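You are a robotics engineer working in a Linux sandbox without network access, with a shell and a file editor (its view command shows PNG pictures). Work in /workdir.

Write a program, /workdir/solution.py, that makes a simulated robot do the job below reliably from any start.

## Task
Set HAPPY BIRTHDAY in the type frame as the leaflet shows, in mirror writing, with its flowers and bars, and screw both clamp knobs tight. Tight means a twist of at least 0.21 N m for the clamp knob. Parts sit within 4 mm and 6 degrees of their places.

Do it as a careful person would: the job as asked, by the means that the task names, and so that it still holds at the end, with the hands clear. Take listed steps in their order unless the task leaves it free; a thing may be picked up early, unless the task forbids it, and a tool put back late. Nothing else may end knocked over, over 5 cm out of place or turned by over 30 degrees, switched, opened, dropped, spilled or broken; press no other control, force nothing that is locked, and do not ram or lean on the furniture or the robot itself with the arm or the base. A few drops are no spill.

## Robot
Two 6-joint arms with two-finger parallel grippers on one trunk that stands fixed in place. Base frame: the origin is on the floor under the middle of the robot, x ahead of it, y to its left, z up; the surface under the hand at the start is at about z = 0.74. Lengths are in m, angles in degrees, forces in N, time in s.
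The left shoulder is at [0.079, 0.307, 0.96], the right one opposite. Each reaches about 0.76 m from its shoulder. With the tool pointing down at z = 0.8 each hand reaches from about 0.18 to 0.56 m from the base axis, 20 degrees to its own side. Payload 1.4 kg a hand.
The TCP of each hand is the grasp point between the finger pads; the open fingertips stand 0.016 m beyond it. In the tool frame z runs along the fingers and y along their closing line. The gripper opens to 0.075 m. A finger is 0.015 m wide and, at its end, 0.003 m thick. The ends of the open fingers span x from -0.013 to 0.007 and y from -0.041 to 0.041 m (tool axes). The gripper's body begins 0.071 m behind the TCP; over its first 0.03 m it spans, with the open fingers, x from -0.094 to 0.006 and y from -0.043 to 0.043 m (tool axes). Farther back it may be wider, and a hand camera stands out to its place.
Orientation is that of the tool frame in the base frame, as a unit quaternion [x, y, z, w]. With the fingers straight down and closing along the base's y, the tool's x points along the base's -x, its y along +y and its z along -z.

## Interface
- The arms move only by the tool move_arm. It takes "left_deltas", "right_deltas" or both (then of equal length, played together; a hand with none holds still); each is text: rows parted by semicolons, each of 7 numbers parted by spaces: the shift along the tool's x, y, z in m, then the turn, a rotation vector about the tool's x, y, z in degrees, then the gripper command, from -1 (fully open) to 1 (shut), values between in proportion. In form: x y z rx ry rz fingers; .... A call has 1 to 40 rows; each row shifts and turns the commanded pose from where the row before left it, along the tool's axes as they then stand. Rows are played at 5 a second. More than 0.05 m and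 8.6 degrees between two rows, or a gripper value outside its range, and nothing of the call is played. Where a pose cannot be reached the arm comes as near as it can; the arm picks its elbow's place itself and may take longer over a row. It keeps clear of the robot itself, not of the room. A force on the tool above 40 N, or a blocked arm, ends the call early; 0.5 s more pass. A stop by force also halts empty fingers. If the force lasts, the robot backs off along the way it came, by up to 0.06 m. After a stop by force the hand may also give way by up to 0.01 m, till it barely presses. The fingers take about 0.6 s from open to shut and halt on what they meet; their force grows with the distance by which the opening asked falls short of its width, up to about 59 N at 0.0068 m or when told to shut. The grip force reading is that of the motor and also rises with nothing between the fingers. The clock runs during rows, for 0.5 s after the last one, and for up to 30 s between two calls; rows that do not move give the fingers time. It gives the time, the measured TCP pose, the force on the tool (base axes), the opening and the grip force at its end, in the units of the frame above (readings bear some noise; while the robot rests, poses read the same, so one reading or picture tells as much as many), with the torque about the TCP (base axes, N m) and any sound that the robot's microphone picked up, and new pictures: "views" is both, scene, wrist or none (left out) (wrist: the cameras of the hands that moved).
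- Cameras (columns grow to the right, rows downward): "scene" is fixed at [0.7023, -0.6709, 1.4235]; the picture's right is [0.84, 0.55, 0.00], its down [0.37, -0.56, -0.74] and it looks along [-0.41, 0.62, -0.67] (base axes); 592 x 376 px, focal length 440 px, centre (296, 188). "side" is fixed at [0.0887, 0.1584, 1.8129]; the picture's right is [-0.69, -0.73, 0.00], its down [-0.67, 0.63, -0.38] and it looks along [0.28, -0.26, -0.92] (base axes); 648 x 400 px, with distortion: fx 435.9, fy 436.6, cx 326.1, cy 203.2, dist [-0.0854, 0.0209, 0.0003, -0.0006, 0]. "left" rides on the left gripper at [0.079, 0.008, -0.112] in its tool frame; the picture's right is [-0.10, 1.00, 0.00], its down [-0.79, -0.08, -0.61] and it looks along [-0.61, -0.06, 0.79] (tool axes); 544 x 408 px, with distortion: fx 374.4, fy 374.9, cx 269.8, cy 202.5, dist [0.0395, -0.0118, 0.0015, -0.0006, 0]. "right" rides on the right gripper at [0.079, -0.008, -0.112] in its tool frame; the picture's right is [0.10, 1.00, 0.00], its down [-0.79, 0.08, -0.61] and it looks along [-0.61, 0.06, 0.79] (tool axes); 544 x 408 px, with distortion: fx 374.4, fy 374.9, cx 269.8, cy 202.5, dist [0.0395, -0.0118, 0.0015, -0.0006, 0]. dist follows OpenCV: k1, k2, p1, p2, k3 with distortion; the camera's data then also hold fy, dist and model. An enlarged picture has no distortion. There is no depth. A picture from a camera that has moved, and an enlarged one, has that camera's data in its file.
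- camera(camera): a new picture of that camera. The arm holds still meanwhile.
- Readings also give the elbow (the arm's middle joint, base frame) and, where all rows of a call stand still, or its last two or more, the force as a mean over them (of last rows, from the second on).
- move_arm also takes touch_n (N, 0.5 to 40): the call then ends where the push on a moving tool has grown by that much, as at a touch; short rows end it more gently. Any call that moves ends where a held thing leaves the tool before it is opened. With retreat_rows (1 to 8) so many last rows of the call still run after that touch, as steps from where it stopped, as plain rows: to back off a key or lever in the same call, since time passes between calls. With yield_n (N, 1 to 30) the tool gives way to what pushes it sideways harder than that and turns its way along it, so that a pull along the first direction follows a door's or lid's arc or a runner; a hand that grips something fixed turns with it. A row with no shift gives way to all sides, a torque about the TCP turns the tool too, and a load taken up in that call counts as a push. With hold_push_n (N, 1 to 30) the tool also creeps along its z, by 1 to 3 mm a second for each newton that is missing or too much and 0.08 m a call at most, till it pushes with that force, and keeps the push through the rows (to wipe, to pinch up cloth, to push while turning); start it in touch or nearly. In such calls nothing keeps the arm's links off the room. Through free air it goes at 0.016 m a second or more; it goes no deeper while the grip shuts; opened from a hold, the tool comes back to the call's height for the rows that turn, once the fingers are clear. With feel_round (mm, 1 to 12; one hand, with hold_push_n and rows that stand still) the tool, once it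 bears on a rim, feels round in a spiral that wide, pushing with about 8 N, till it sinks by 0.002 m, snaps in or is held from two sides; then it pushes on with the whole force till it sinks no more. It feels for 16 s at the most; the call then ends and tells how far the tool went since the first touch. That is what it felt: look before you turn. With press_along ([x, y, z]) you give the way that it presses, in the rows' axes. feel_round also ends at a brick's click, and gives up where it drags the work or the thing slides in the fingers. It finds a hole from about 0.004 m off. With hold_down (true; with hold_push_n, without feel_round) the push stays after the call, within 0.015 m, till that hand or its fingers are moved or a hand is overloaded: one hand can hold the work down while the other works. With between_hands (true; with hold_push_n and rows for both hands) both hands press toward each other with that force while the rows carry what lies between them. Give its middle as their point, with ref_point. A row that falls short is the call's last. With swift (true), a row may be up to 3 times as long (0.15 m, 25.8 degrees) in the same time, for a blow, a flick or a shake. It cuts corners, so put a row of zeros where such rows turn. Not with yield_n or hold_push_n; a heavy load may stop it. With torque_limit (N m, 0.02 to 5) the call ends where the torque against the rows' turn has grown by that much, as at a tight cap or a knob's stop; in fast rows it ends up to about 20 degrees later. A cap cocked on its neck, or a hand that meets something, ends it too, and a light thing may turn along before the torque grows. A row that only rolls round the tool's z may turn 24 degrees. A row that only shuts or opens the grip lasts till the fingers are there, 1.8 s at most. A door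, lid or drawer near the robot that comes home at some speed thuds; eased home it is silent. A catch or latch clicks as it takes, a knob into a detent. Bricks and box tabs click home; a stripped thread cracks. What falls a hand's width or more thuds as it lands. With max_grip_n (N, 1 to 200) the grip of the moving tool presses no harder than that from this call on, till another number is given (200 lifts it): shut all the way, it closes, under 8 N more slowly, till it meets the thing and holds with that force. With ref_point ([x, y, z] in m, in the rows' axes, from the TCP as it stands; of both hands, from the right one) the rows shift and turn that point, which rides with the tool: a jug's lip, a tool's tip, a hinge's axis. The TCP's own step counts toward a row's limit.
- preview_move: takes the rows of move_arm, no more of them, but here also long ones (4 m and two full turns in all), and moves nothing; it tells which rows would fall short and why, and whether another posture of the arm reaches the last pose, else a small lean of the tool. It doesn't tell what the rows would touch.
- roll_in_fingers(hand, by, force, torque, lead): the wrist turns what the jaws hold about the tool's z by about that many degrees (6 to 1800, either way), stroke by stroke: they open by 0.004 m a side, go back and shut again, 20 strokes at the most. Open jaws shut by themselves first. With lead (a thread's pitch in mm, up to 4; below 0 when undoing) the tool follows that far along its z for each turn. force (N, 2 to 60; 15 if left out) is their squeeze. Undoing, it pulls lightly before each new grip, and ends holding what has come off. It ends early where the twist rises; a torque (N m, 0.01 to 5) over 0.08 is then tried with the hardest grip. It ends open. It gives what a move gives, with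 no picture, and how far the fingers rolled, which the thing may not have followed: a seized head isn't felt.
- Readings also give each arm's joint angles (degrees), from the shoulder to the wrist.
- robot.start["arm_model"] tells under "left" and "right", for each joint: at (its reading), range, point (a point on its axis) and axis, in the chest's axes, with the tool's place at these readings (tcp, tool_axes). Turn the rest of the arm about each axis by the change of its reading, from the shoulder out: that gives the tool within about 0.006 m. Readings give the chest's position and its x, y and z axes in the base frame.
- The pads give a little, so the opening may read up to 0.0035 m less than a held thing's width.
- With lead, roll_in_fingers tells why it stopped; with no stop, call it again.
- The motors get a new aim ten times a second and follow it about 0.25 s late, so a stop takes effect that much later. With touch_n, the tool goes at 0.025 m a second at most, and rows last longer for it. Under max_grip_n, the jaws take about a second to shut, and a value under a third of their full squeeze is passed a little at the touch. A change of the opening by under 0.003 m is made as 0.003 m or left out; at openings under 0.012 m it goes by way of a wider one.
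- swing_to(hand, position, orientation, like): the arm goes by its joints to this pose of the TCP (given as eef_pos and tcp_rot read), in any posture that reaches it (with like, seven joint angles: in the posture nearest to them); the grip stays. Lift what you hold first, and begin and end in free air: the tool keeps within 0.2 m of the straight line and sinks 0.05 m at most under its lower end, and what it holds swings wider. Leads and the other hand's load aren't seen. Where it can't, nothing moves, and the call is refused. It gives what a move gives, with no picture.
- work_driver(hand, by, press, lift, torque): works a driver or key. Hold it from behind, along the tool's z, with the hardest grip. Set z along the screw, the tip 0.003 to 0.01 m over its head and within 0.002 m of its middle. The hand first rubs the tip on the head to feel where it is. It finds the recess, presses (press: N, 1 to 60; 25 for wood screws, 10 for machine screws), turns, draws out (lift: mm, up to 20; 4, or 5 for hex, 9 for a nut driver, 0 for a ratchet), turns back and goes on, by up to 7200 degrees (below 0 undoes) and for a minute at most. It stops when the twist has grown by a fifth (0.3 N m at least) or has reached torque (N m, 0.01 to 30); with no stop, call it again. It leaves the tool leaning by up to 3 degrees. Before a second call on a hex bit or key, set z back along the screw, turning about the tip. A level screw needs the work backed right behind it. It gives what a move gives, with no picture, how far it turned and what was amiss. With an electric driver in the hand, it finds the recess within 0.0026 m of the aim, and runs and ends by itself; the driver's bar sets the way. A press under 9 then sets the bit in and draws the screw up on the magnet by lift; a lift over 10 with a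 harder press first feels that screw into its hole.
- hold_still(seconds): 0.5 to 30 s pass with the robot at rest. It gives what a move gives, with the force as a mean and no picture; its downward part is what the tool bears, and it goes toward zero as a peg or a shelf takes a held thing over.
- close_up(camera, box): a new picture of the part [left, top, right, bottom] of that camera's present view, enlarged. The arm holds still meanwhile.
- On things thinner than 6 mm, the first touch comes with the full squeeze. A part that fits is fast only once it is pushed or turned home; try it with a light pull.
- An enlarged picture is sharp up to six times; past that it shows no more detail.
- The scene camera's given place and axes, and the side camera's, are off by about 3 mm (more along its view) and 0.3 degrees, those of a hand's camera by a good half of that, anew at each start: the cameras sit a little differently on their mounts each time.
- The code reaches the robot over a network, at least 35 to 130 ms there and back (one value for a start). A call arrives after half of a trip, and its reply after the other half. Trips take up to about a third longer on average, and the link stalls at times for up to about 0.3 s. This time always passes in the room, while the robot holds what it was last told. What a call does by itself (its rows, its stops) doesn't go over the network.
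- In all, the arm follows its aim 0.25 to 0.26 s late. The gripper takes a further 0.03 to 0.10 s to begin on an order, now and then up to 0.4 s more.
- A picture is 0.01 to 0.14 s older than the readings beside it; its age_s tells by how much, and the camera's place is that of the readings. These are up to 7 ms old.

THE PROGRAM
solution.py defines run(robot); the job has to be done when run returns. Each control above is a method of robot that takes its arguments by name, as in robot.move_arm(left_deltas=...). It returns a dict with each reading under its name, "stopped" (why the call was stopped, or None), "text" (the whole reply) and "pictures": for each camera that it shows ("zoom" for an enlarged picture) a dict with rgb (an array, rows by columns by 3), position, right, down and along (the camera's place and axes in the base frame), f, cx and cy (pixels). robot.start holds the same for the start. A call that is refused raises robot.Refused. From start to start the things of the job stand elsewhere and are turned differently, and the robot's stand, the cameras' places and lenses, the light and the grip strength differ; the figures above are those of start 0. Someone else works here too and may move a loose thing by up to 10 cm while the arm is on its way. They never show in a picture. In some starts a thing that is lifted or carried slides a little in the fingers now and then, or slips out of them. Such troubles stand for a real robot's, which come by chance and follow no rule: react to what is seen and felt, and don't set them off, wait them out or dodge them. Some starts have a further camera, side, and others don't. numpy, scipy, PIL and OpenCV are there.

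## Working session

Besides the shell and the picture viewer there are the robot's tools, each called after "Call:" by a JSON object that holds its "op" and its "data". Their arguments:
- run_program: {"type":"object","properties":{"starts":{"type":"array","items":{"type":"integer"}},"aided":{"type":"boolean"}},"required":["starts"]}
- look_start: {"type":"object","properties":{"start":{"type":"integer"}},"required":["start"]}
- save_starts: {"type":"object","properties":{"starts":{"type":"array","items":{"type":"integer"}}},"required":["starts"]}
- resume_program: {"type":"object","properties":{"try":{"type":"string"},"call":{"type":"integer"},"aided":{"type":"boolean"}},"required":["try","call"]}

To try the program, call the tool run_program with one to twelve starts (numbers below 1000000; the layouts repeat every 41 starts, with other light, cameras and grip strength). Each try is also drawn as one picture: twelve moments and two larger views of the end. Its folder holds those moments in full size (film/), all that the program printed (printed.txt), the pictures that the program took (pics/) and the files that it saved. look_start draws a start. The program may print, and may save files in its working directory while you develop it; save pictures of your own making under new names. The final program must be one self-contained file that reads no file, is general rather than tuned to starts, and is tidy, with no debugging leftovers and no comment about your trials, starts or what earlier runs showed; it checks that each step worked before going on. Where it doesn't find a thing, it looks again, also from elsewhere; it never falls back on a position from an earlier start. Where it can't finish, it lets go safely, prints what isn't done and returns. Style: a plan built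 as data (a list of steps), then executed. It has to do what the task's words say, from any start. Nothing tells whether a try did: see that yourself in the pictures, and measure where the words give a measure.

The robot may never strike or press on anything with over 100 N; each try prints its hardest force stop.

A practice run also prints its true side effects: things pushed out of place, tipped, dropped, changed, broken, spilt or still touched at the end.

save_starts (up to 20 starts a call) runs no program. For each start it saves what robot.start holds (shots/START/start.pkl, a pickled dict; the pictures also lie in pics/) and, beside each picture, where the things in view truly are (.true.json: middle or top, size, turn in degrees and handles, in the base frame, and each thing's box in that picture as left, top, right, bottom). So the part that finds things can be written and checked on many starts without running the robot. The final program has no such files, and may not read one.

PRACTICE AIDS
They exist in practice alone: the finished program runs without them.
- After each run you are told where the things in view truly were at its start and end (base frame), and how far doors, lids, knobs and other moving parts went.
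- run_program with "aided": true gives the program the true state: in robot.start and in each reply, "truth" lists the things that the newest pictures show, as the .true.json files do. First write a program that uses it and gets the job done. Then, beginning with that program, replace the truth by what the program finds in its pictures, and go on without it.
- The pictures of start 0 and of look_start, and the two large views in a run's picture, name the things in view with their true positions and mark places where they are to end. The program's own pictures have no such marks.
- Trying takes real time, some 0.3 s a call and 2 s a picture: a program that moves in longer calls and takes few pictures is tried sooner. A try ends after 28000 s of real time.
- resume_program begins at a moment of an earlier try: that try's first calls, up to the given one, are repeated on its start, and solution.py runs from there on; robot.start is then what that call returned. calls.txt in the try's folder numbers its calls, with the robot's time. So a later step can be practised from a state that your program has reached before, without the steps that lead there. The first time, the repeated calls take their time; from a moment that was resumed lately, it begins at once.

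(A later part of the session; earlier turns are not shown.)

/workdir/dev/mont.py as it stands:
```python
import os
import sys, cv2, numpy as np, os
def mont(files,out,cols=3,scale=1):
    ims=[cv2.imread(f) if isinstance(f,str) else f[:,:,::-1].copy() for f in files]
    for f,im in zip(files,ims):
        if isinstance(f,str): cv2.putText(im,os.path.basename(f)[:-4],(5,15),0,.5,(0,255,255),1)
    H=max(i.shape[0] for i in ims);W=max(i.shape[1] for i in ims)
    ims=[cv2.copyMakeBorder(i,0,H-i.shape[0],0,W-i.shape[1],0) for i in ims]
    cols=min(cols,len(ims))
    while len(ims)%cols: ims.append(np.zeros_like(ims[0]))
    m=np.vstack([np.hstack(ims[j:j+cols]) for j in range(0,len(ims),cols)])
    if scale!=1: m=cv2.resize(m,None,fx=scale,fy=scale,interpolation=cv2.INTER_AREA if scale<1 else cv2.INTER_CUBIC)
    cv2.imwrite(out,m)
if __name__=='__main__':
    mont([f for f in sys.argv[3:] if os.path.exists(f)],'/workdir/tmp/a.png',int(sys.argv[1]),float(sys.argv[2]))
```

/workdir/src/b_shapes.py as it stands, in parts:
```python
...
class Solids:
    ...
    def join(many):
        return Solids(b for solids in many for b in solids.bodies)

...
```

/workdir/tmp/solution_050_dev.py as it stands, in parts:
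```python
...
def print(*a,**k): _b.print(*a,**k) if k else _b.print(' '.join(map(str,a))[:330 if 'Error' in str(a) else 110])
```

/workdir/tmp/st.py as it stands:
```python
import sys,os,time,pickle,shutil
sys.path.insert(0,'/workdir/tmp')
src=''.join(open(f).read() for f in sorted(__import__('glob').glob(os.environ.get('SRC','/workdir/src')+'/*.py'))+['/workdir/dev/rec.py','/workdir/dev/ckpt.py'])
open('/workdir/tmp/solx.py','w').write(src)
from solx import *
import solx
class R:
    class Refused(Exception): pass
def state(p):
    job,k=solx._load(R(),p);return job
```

View /workdir/tmp/fin1.png

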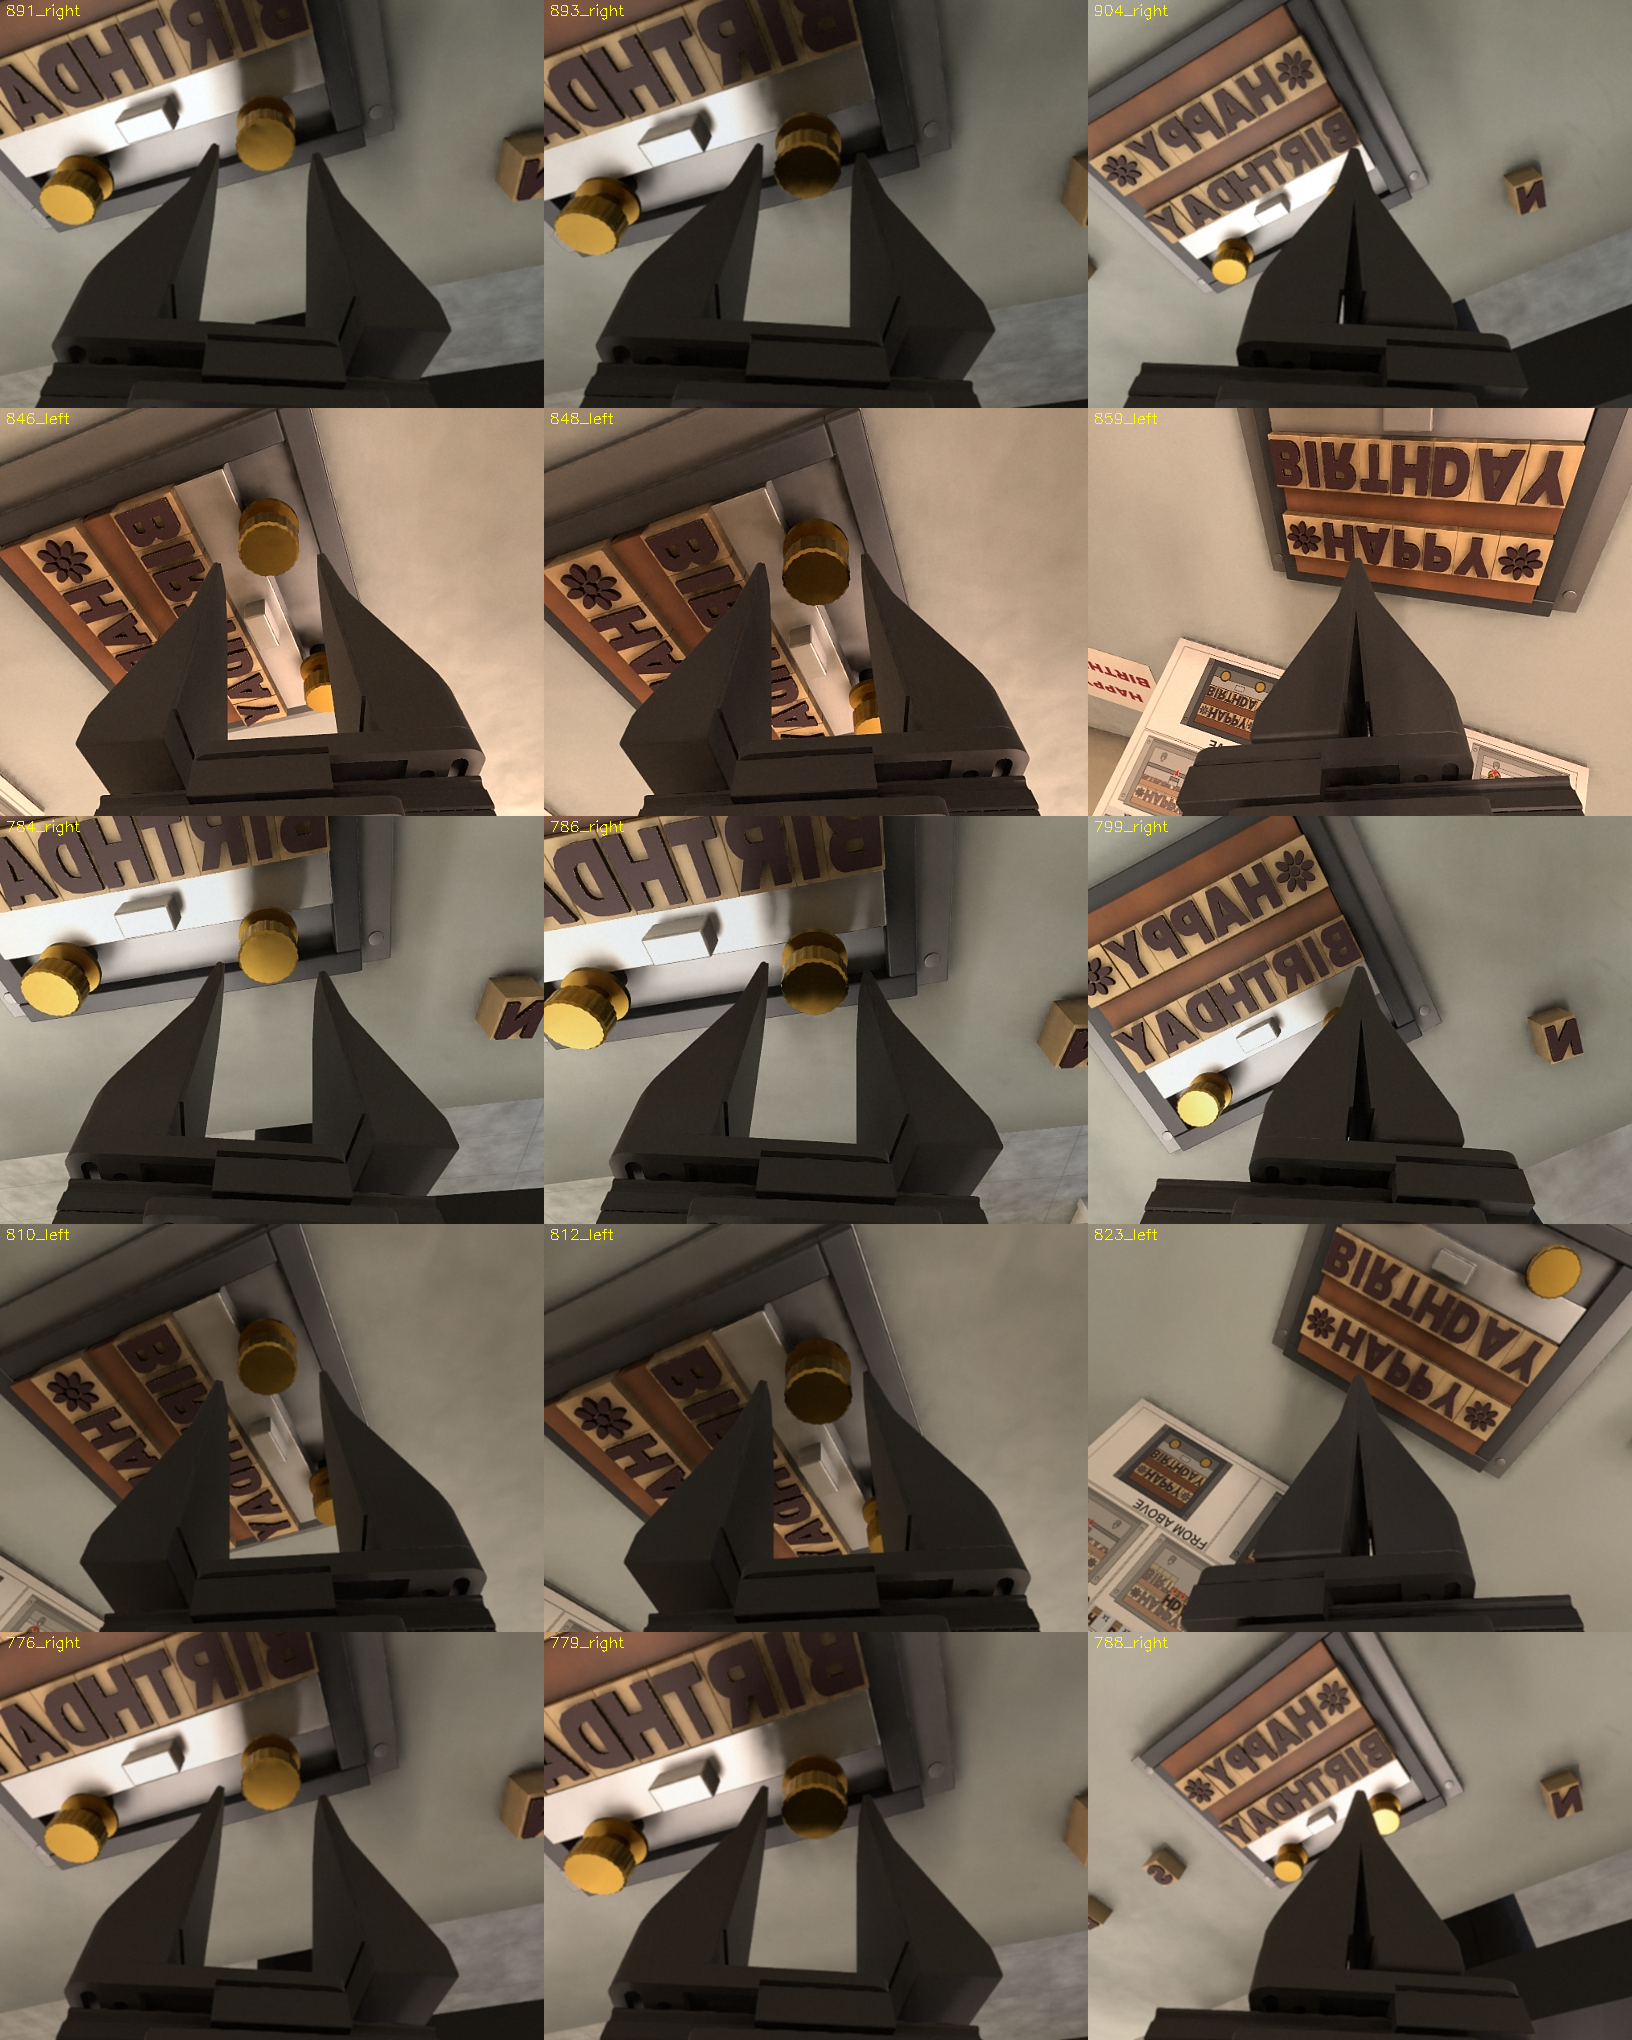

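View /workdir/tmp/fin2.png

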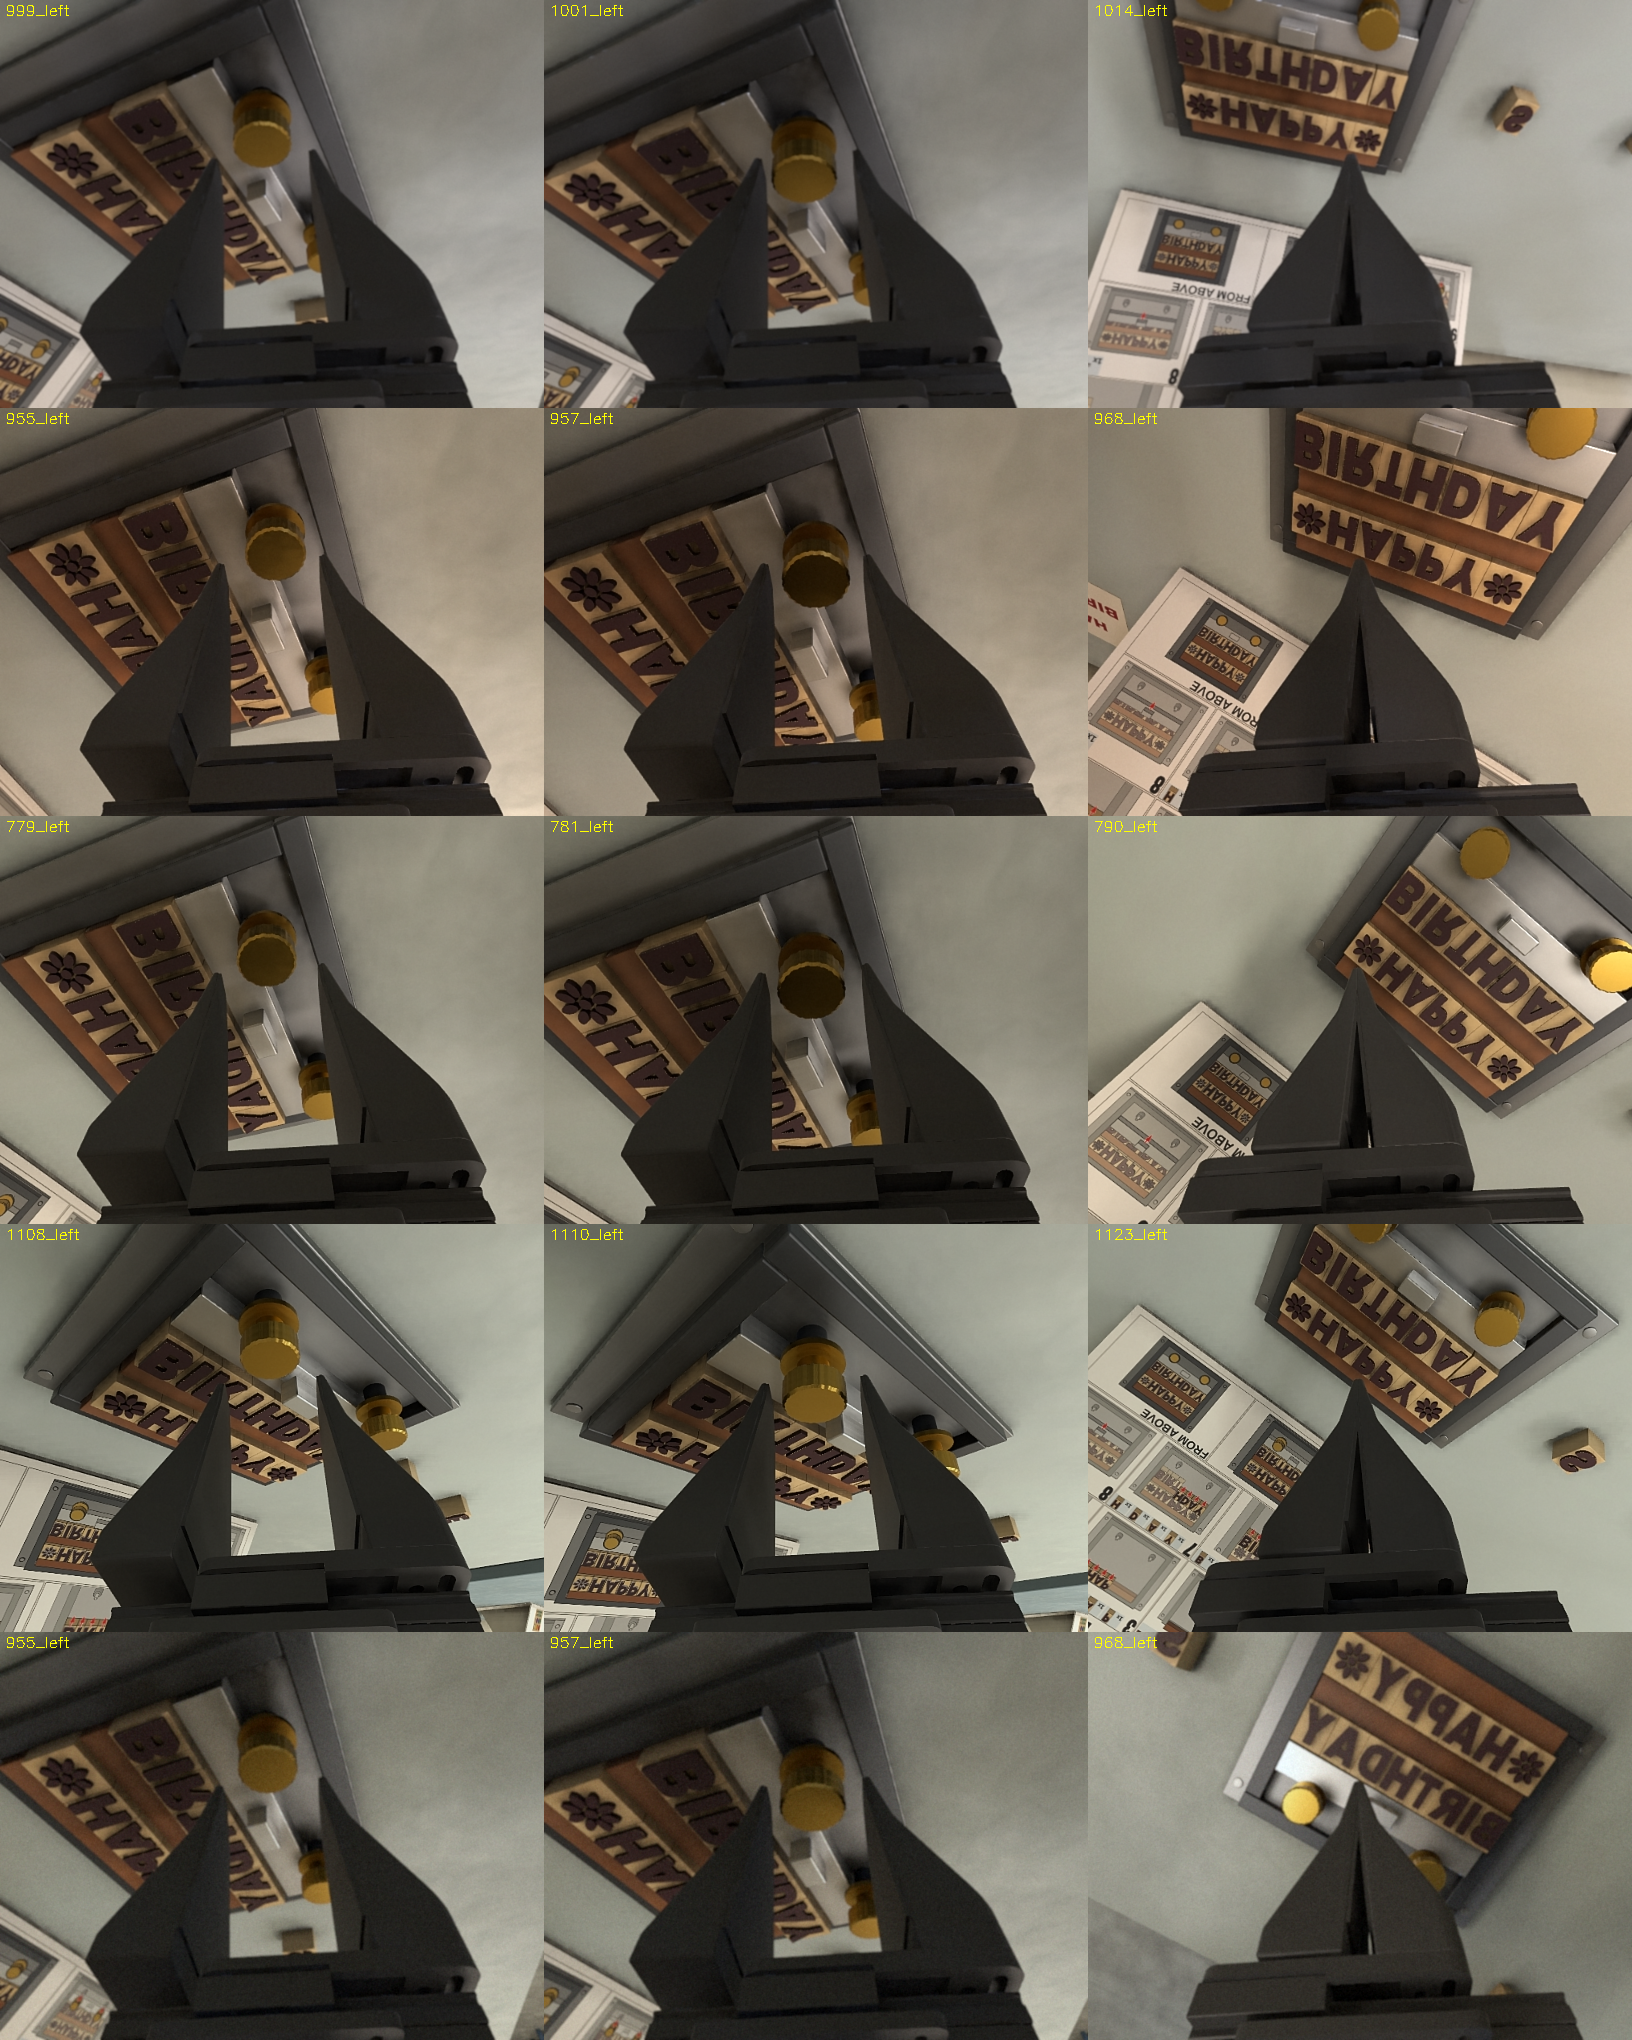

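```bash
cd /workdir && ls runs/059_start39/pics | sed -n 1,12p; cat runs/059_start39/pics/$(ls runs/059_start39/pics | grep json | sed -n 20p) | head -c 900; echo; cat > tmp/seg.py <<'E'
import sys
for s in range(31,41):
    L=[l.split() for l in open(f'runs/059_start{s}/calls.txt') if l[0].isdigit()]
    sw=[int(l[0]) for l in L if l[3]=='swing_to']+[int(L[-1][0])]
    print(s,' '.join(f'{a}+{b-a}' for a,b in zip(sw,sw[1:])))
E
python3 tmp/seg.py; cat tmp/rp.py | head -60; cat dev/rec.py | head -80
```

```text
000_left.json
000_left.png
000_right.json
000_right.png
000_scene.json
000_scene.png
000_side.json
000_side.png
007_left.json
007_left.png
011_right.json
011_right.png
{"position": [0.4321, -0.235, 1.0568], "right": [-0.8273, -0.5344, -0.1729], "down": [-0.5616, 0.7939, 0.2329], "along": [0.0128, 0.2898, -0.957], "f": 374.4, "cx": 269.8, "cy": 202.5, "fy": 374.9, "dist": [0.0395, -0.0118, 0.0015, -0.0006, 0], "model": "radial", "age_s": 0.04}
31 1+2 3+9 12+49 61+27 88+24 112+26 138+26 164+23 187+40 227+25 252+28 280+24 304+12 316+25 341+22 363+23 386+41 427+21 448+38 486+24 510+43 553+32 585+22 607+9 616+10 626+9 635+10 645+12 657+10 667+9 676+10 686+10 696+9 705+26 731+9 740+10 750+8 758+9 767+10 777+12 789+9 798+10 808+11 819+9 828+13 841+4 845+2
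32 1+2 3+7 10+33 43+28 71+4 75+25 100+22 122+24 146+24 170+43 213+24 237+28 265+23 288+11 299+38 337+28 365+22 387+22 409+31 440+21 461+22 483+46 529+25 554+25 579+10 589+9 598+8 606+9 615+8 623+10 633+8 641+11 652+9 661+9 670+23 693+14 707+9 716+9 725+9 734+8 742+9 751+9 760+9 769+7 776+8 784+13 797+4 801+2
33 1+2 3+9 12+24 36+26 62+21 83+21 104+22 126+22 148+21 169+5 174+37 211+26 237+26 263+12 275+21 296+22 318+37 355+22 377+22 399+22 421+23 444+27 471+23 494+25 519+8 527+9 536+8 544+9 553+8 561+9 570+8 578+9 587+7 594+7 601+24 625+12 637+10 647+9 656+10 666+9 675+10 685+9 694+9 703+8 711+11 722+14 736+4 740+2
34 1+2 3+9 12+26 38+27 65+26 91+24 115+22 137+22 159+22 181+23 204+26 230+24 254+13 267+39 306+21 327+36 363+22 385+22 407+22 429+22 451+26 477+42 519+22 541+9 550+11 561+8 569+9 578+8 586+9 595+8 603+9 612+7 619+14 633+26 659+13 672+9 681+9 690+9 699+8 707+9 716+8 724+9 733+7 740+8 748+13 761+4 765+2
35 1+2 3+12 15+38 53+29 82+22 104+21 125+21 146+22 168+22 190+24 214+29 243+25 268+13 281+21 302+21 323+21 344+21 365+22 387+21 408+37 445+26 471+25 496+24 520+8 528+9 537+8 545+10 555+8 563+9 572+8 580+10 590+7 597+11 608+23 631+8 639+9 648+8 656+9 665+8 673+9 682+8 690+9 699+7 706+9 715+11 726+4 730+2
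36 1+2 3+19 22+17 39+40 79+89 168+25 193+21 214+21 235+21 256+22 278+43 321+22 343+26 369+33 402+11 413+39 452+39 491+26 517+26 543+26 569+22 591+23 614+32 646+11 657+27 684+26 710+9 719+10 729+11 740+10 750+9 759+10 769+10 779+10 789+10 799+8 807+2 809+35 844+13 857+9 866+9 875+9 884+9 893+9 902+9 911+9 920+10 930+8 938+15 953+4 957+2
37 1+2 3+7 10+48 58+27 85+21 106+10 116+23 139+23 162+23 185+37 222+21 243+25 268+27 295+11 306+36 342+22 364+22 386+23 409+142 551+22 573+23 596+43 639+25 664+23 687+8 695+10 705+8 713+9 722+9 731+9 740+8 748+10 758+7 765+12 777+23 800+12 812+9 821+9 830+9 839+8 847+9 856+8 864+9 873+8 881+9 890+11 901+2 903+4 907+2
38 1+2 3+9 12+24 36+28 64+22 86+22 108+21 129+21 150+24 174+26 200+27 227+28 255+12 267+22 289+25 314+21 335+21 356+35 391+22 413+21 434+25 459+26 485+27 512+9 521+10 531+9 540+10 550+8 558+10 568+9 577+10 587+9 596+8 604+23 627+13 640+9 649+9 658+9 667+8 675+9 684+9 693+9 702+9 711+7 718+11 729+4 733+2
39 1+2 3+19 22+52 74+118 192+30 222+23 245+24 269+23 292+21 313+25 338+21 359+26 385+29 414+11 425+38 463+27 490+38 528+15 543+46 589+22 611+41 652+22 674+26 700+50 750+25 775+15 790+9 799+8 807+9 816+8 824+9 833+8 841+9 850+8 858+9 867+8 875+9 884+9 893+7 900+2 902+45 947+8 955+10 965+9 974+10 984+10 994+10 1004+8 1012+10 1022+9 1031+9 1040+13 1053+2 1055+4 1059+2
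40 1+2 3+19 22+30 52+78 130+27 157+21 178+22 200+26 226+22 248+23 271+4 275+33 308+45 353+25 378+15 393+21 414+22 436+22 458+40 498+21 519+24 543+32 575+31 606+26 632+28 660+12 672+10 682+9 691+11 702+9 711+10 721+9 730+10 740+10 750+9 759+15 774+29 803+12 815+9 824+9 833+9 842+8 850+9 859+8 867+9 876+8 884+9 893+12 905+4 909+2
import sys,os,pickle,glob
sys.path.insert(0,'/workdir/tmp');sys.path.insert(0,'/workdir/dev')
from st import *
import solx,again
def rp(run,ck,upto,patch=None,pics=False):
    """replay from checkpoint ck to call upto with the present sources"""
    d='/workdir/runs/'+run;fake=again.Fake(d,upto)
    def skip(r):
        for name in r.get('pictures',{}): fake.files.remove(next(f for f in fake.files if f.endswith('_'+name+'.png')))
    for _ in range(ck):
        n,k,r=pickle.load(fake.f);skip(r)
    fake.k=ck
    os.makedirs('/workdir/tmp/again',exist_ok=True);os.chdir('/workdir/tmp/again')
    rec=solx._Rec(fake);job,k=solx._load(rec,d+'/s%04d.pkl'%ck)
    if not pics: solx.Typesetter.look=solx._look
    if patch: patch(job)
    try:
        for step in PLAN[k:]:
            if solx._carry(job,step): break
    except again.End as e: print('replay:',e)
    os.chdir('/workdir');return job
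def feed(run,ck,upto,before=None,after=None):
    """only feed the logged readings and pictures to the filter"""
    d='/workdir/runs/'+run;fake=again.Fake(d,upto)
    for _ in range(ck):
        n,k,r=pickle.load(fake.f)
        for name in r.get('pictures',{}): fake.files.remove(next(f for f in fake.files if f.endswith('_'+name+'.png')))
    os.makedirs('/workdir/tmp/again',exist_ok=True);os.chdir('/workdir/tmp/again')
    job,k=solx._load(R(),d+'/s%04d.pkl'%ck)
    solx.Arm.picture=lambda s:View(s.robot.camera(s.hand)["pictures"][s.hand],s.hand)
    if before: before(job)
    for n in range(ck+1,upto+1):
        name,kw,r=pickle.load(fake.f);r=fake.fat(r) if 'refused' not in r else r;job.robot.n=n
        if name=='camera' and kw['camera'] in SIDE:
            job.robot.camera=lambda camera:r;print('call',n);seen=job.look(job.arms[kw['camera']])
            if after: after(job,n,job.arms[kw['camera']],seen)
        elif name!='camera' and 'refused' not in r:
            job.arms[next((k[:-7] for k in kw if k.endswith('_deltas')),kw.get('hand'))].read(r)
    os.chdir('/workdir');return job

import pickle as _pickle, time as _time, traceback as _tb, os as _os
np.set_printoptions(precision=3,suppress=True,linewidth=200)
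def _thin(r):
    return {**r,'pictures':{k:{**p,'rgb':None} for k,p in r.get('pictures',{}).items()}}
class _Rec:
    def __init__(s,robot):
        s._r=robot;s.start=robot.start;s.Refused=robot.Refused;s.n=0;s.clock=0
        s._f=None if type(robot).__name__=='Fake' else open('log.pkl','wb')
        if s._f: _pickle.dump(_thin(robot.start),s._f)
    def __getattr__(s,name):
        fn=getattr(s._r,name)
        def call(**kw):
            try: r=fn(**kw)
            except s.Refused as e:
                if s._f: _pickle.dump((name,kw,{'refused':str(e)}),s._f)
                s.n+=1;_log(s,'REFUSED',name,str(e)[:200]);raise
            if s._f: _pickle.dump((name,kw,_thin(r)),s._f);s._f.flush()
            s.n+=1;s.clock=r.get('clock',s.clock)
            if r.get('stopped'): _log(s,'STOPPED',name,r['stopped'])
            return r
        return call
_out=None
EASEL_CORNERS=np.array([[x, y, z] for y in (-LEAFLET[0] / 2, LEAFLET[0] / 2) for x, z in ((-0.003, 0), (0.15, 0), (0.15, 0.265))])
_at=Solids.at
def _at2(s,T):
    if s is EASEL: World.easel_T=T
    return _at(s,T)
Solids.at=_at2
def _log(robot,*a):
    global _out
    if _out is None: _out=open('out.txt','w')
    print('%4d %5.0f'%(getattr(robot,'n',0),getattr(robot,'clock',0)),*a,file=_out,flush=True)
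Typesetter.log=lambda self,*a:_log(self.robot,*a)
def _overlay(view,items,k=2):
    im=cv2.resize(view.rgb,None,fx=k,fy=k,interpolation=cv2.INTER_CUBIC)
    edge=cv2.morphologyEx(cv2.resize(view.free,None,fx=k,fy=k),cv2.MORPH_GRADIENT,np.ones((2,2)))>0
    im[edge]=(90,90,255)
    free,view.free=view.free,np.ones_like(view.free)
    for shape,T,col in items:
        e=seen_edges(view,shape,T,Solids([]))
        if len(e[0]):
            for p in view.pixels(apply(T,e[0])): cv2.circle(im,tuple(int(x) for x in ((p+.5)*k-.5)*16),16,col,-1,cv2.LINE_AA,4)
    view.free=free
    return im
_look=Typesetter.look
def _look2(self,arm,*a,**k):
    seen=_look(self,arm,*a,**k);view=arm.view
    items=[(t.shape,t.T,(0,255,0) if t in seen else (255,0,0)) for t in self.world.things if view.detail(t.middle)>.4 and abs(view.pixels(t.middle[None])[0]-view.centre).max()<(700 if t.shape.radius>.05 else 330)]
    if arm.held: items.append((arm.held.shape,arm.tool@arm.grasp,(0,255,255)))
    im=_overlay(view,items)
    if self.world.easel.bodies and hasattr(self.world,'easel_T'):
        for p in view.pixels(apply(self.world.easel_T,outline_points(EASEL_CORNERS,.01))): cv2.circle(im,tuple(int(x) for x in np.clip(p*2,-9,9999)),2,(255,0,255),-1)
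    cv2.imwrite('o%04d.jpg'%self.robot.n,im[...,::-1],[cv2.IMWRITE_JPEG_QUALITY,85])
    return seen
Typesetter.look=_look2
```

```bash
cd /workdir && cat > tmp/span.py <<'E'
import sys,glob,os,re,cv2,numpy as np
sys.path.insert(0,'dev');from mont import mont
s,a,b,cols,scale=int(sys.argv[1]),int(sys.argv[2]),int(sys.argv[3]),int(sys.argv[4]),float(sys.argv[5])
step=int(sys.argv[6]) if len(sys.argv)>6 else 1
d=f'runs/059_start{s}'
cams=[int(l.split()[0]) for l in open(d+'/calls.txt') if l[0].isdigit() and l.split()[3]=='camera']
pics=sorted((f for f in glob.glob(d+'/pics/*.png') if not os.path.basename(f).startswith('000')),key=lambda f:int(os.path.basename(f).split('_')[0]))
print(len(cams),len(pics))
ims=[]
for c,f in [(c,f) for c,f in zip(cams,pics) if a<=c<=b][::step]:
    im=cv2.imread(f);cv2.putText(im,f'{c} {os.path.basename(f)[:-4]}',(5,30),0,1,(0,255,255),2);ims.append(im[:,:,::-1])
print(len(ims));mont(ims,'tmp/a.png',cols,scale)
E
python3 tmp/span.py 37 400 555 7 0.45
```

```text
266 266
65
```

View /workdir/tmp/a.png

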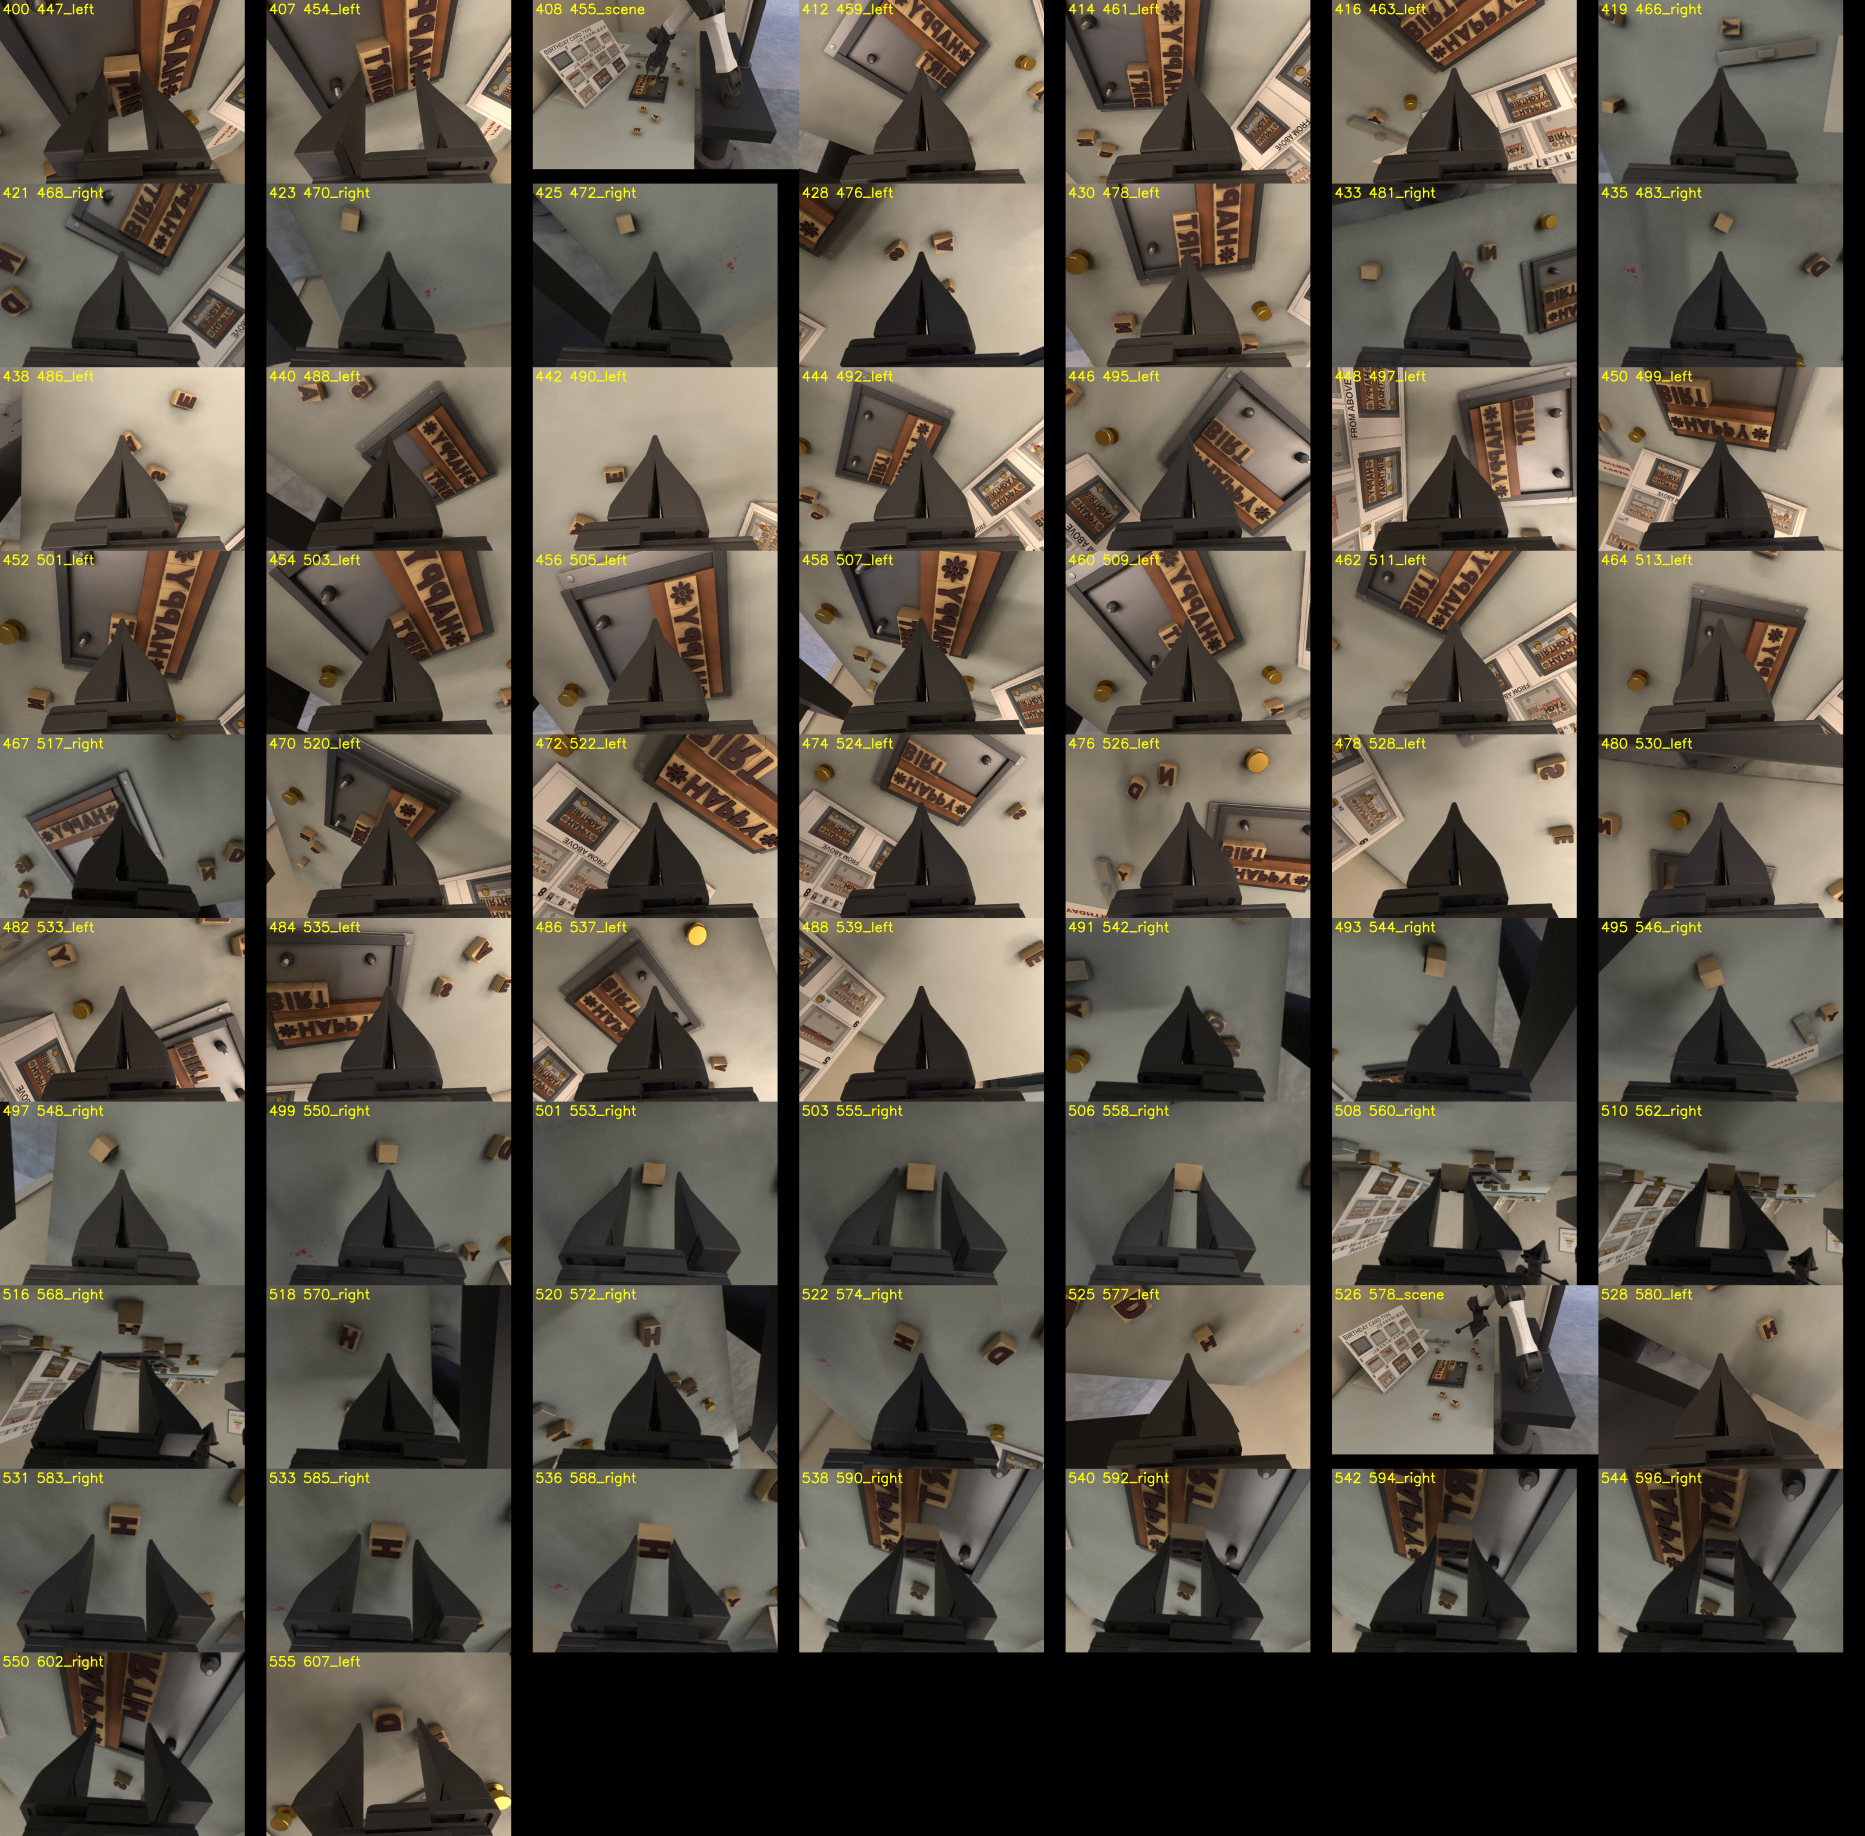

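```bash
cd /workdir && python3 tmp/span.py 37 100 125 6 0.5; cp tmp/a.png tmp/b.png; python3 tmp/span.py 39 690 950 8 0.4; cp tmp/a.png tmp/c.png
```

```text
266 266
6
276 276
48
```

View /workdir/tmp/b.png

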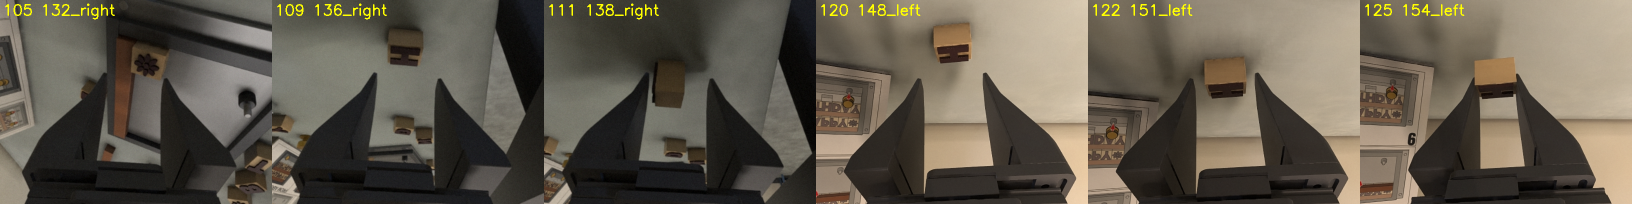

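```bash
cd /workdir && python3 dev/mont.py 2 1.5 runs/059_start37/pics/136_right.png runs/059_start37/pics/138_right.png; cat runs/059_start37/pics/136_right.json; echo; cat runs/059_start37/pics/138_right.json; echo; sed -n 104,120p runs/059_start37/calls.txt; ls runs/059_start37/film; grep -n "def pick\|def approach\|def take\|def grasp\|def fetch" solution.py
```

```text
{"position": [0.2283, -0.3943, 0.8808], "right": [-0.9636, 0.2665, -0.0204], "down": [0.1236, 0.5118, 0.8502], "along": [0.2371, 0.8167, -0.5261], "f": 374.4, "cx": 269.8, "cy": 202.5, "fy": 374.9, "dist": [0.0395, -0.0118, 0.0015, -0.0006, 0], "model": "radial", "age_s": 0.05}
{"position": [0.2277, -0.3953, 0.8423], "right": [-0.9633, 0.2676, -0.0197], "down": [0.1243, 0.5098, 0.8513], "along": [0.2378, 0.8176, -0.5244], "f": 374.4, "cx": 269.8, "cy": 202.5, "fy": 374.9, "dist": [0.0395, -0.0118, 0.0015, -0.0006, 0], "model": "radial", "age_s": 0.034}
104 256.0 s move_arm
105 256.1 s camera
106 258.1 s swing_to
107 259.1 s move_arm
108 263.0 s move_arm
109 263.1 s camera
110 265.8 s move_arm
111 266.0 s camera
112 267.8 s move_arm
113 268.9 s move_arm
114 269.9 s move_arm
115 272.0 s move_arm
116 272.9 s swing_to
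117 273.9 s move_arm
118 278.9 s move_arm
119 283.2 s move_arm
120 283.4 s camera
00_0s.png
01_49s.png
02_124s.png
03_181s.png
04_286s.png
05_443s.png
06_674s.png
07_860s.png
08_1059s.png
09_1241s.png
10_1536s.png
11_1864s.png
1184:    def take_guess(self, view, options, aimed, seen, only_known):
1603:    def take(self, thing, grasp):
1985:    def takeable(self, thing):
2082:    def take_turn(self, hand):
2238:    def pick(self, arm, thing, grip, opening):
2369:    def take_for(self, kind, seat):
2471:    def fetch_far_parts(self):
```

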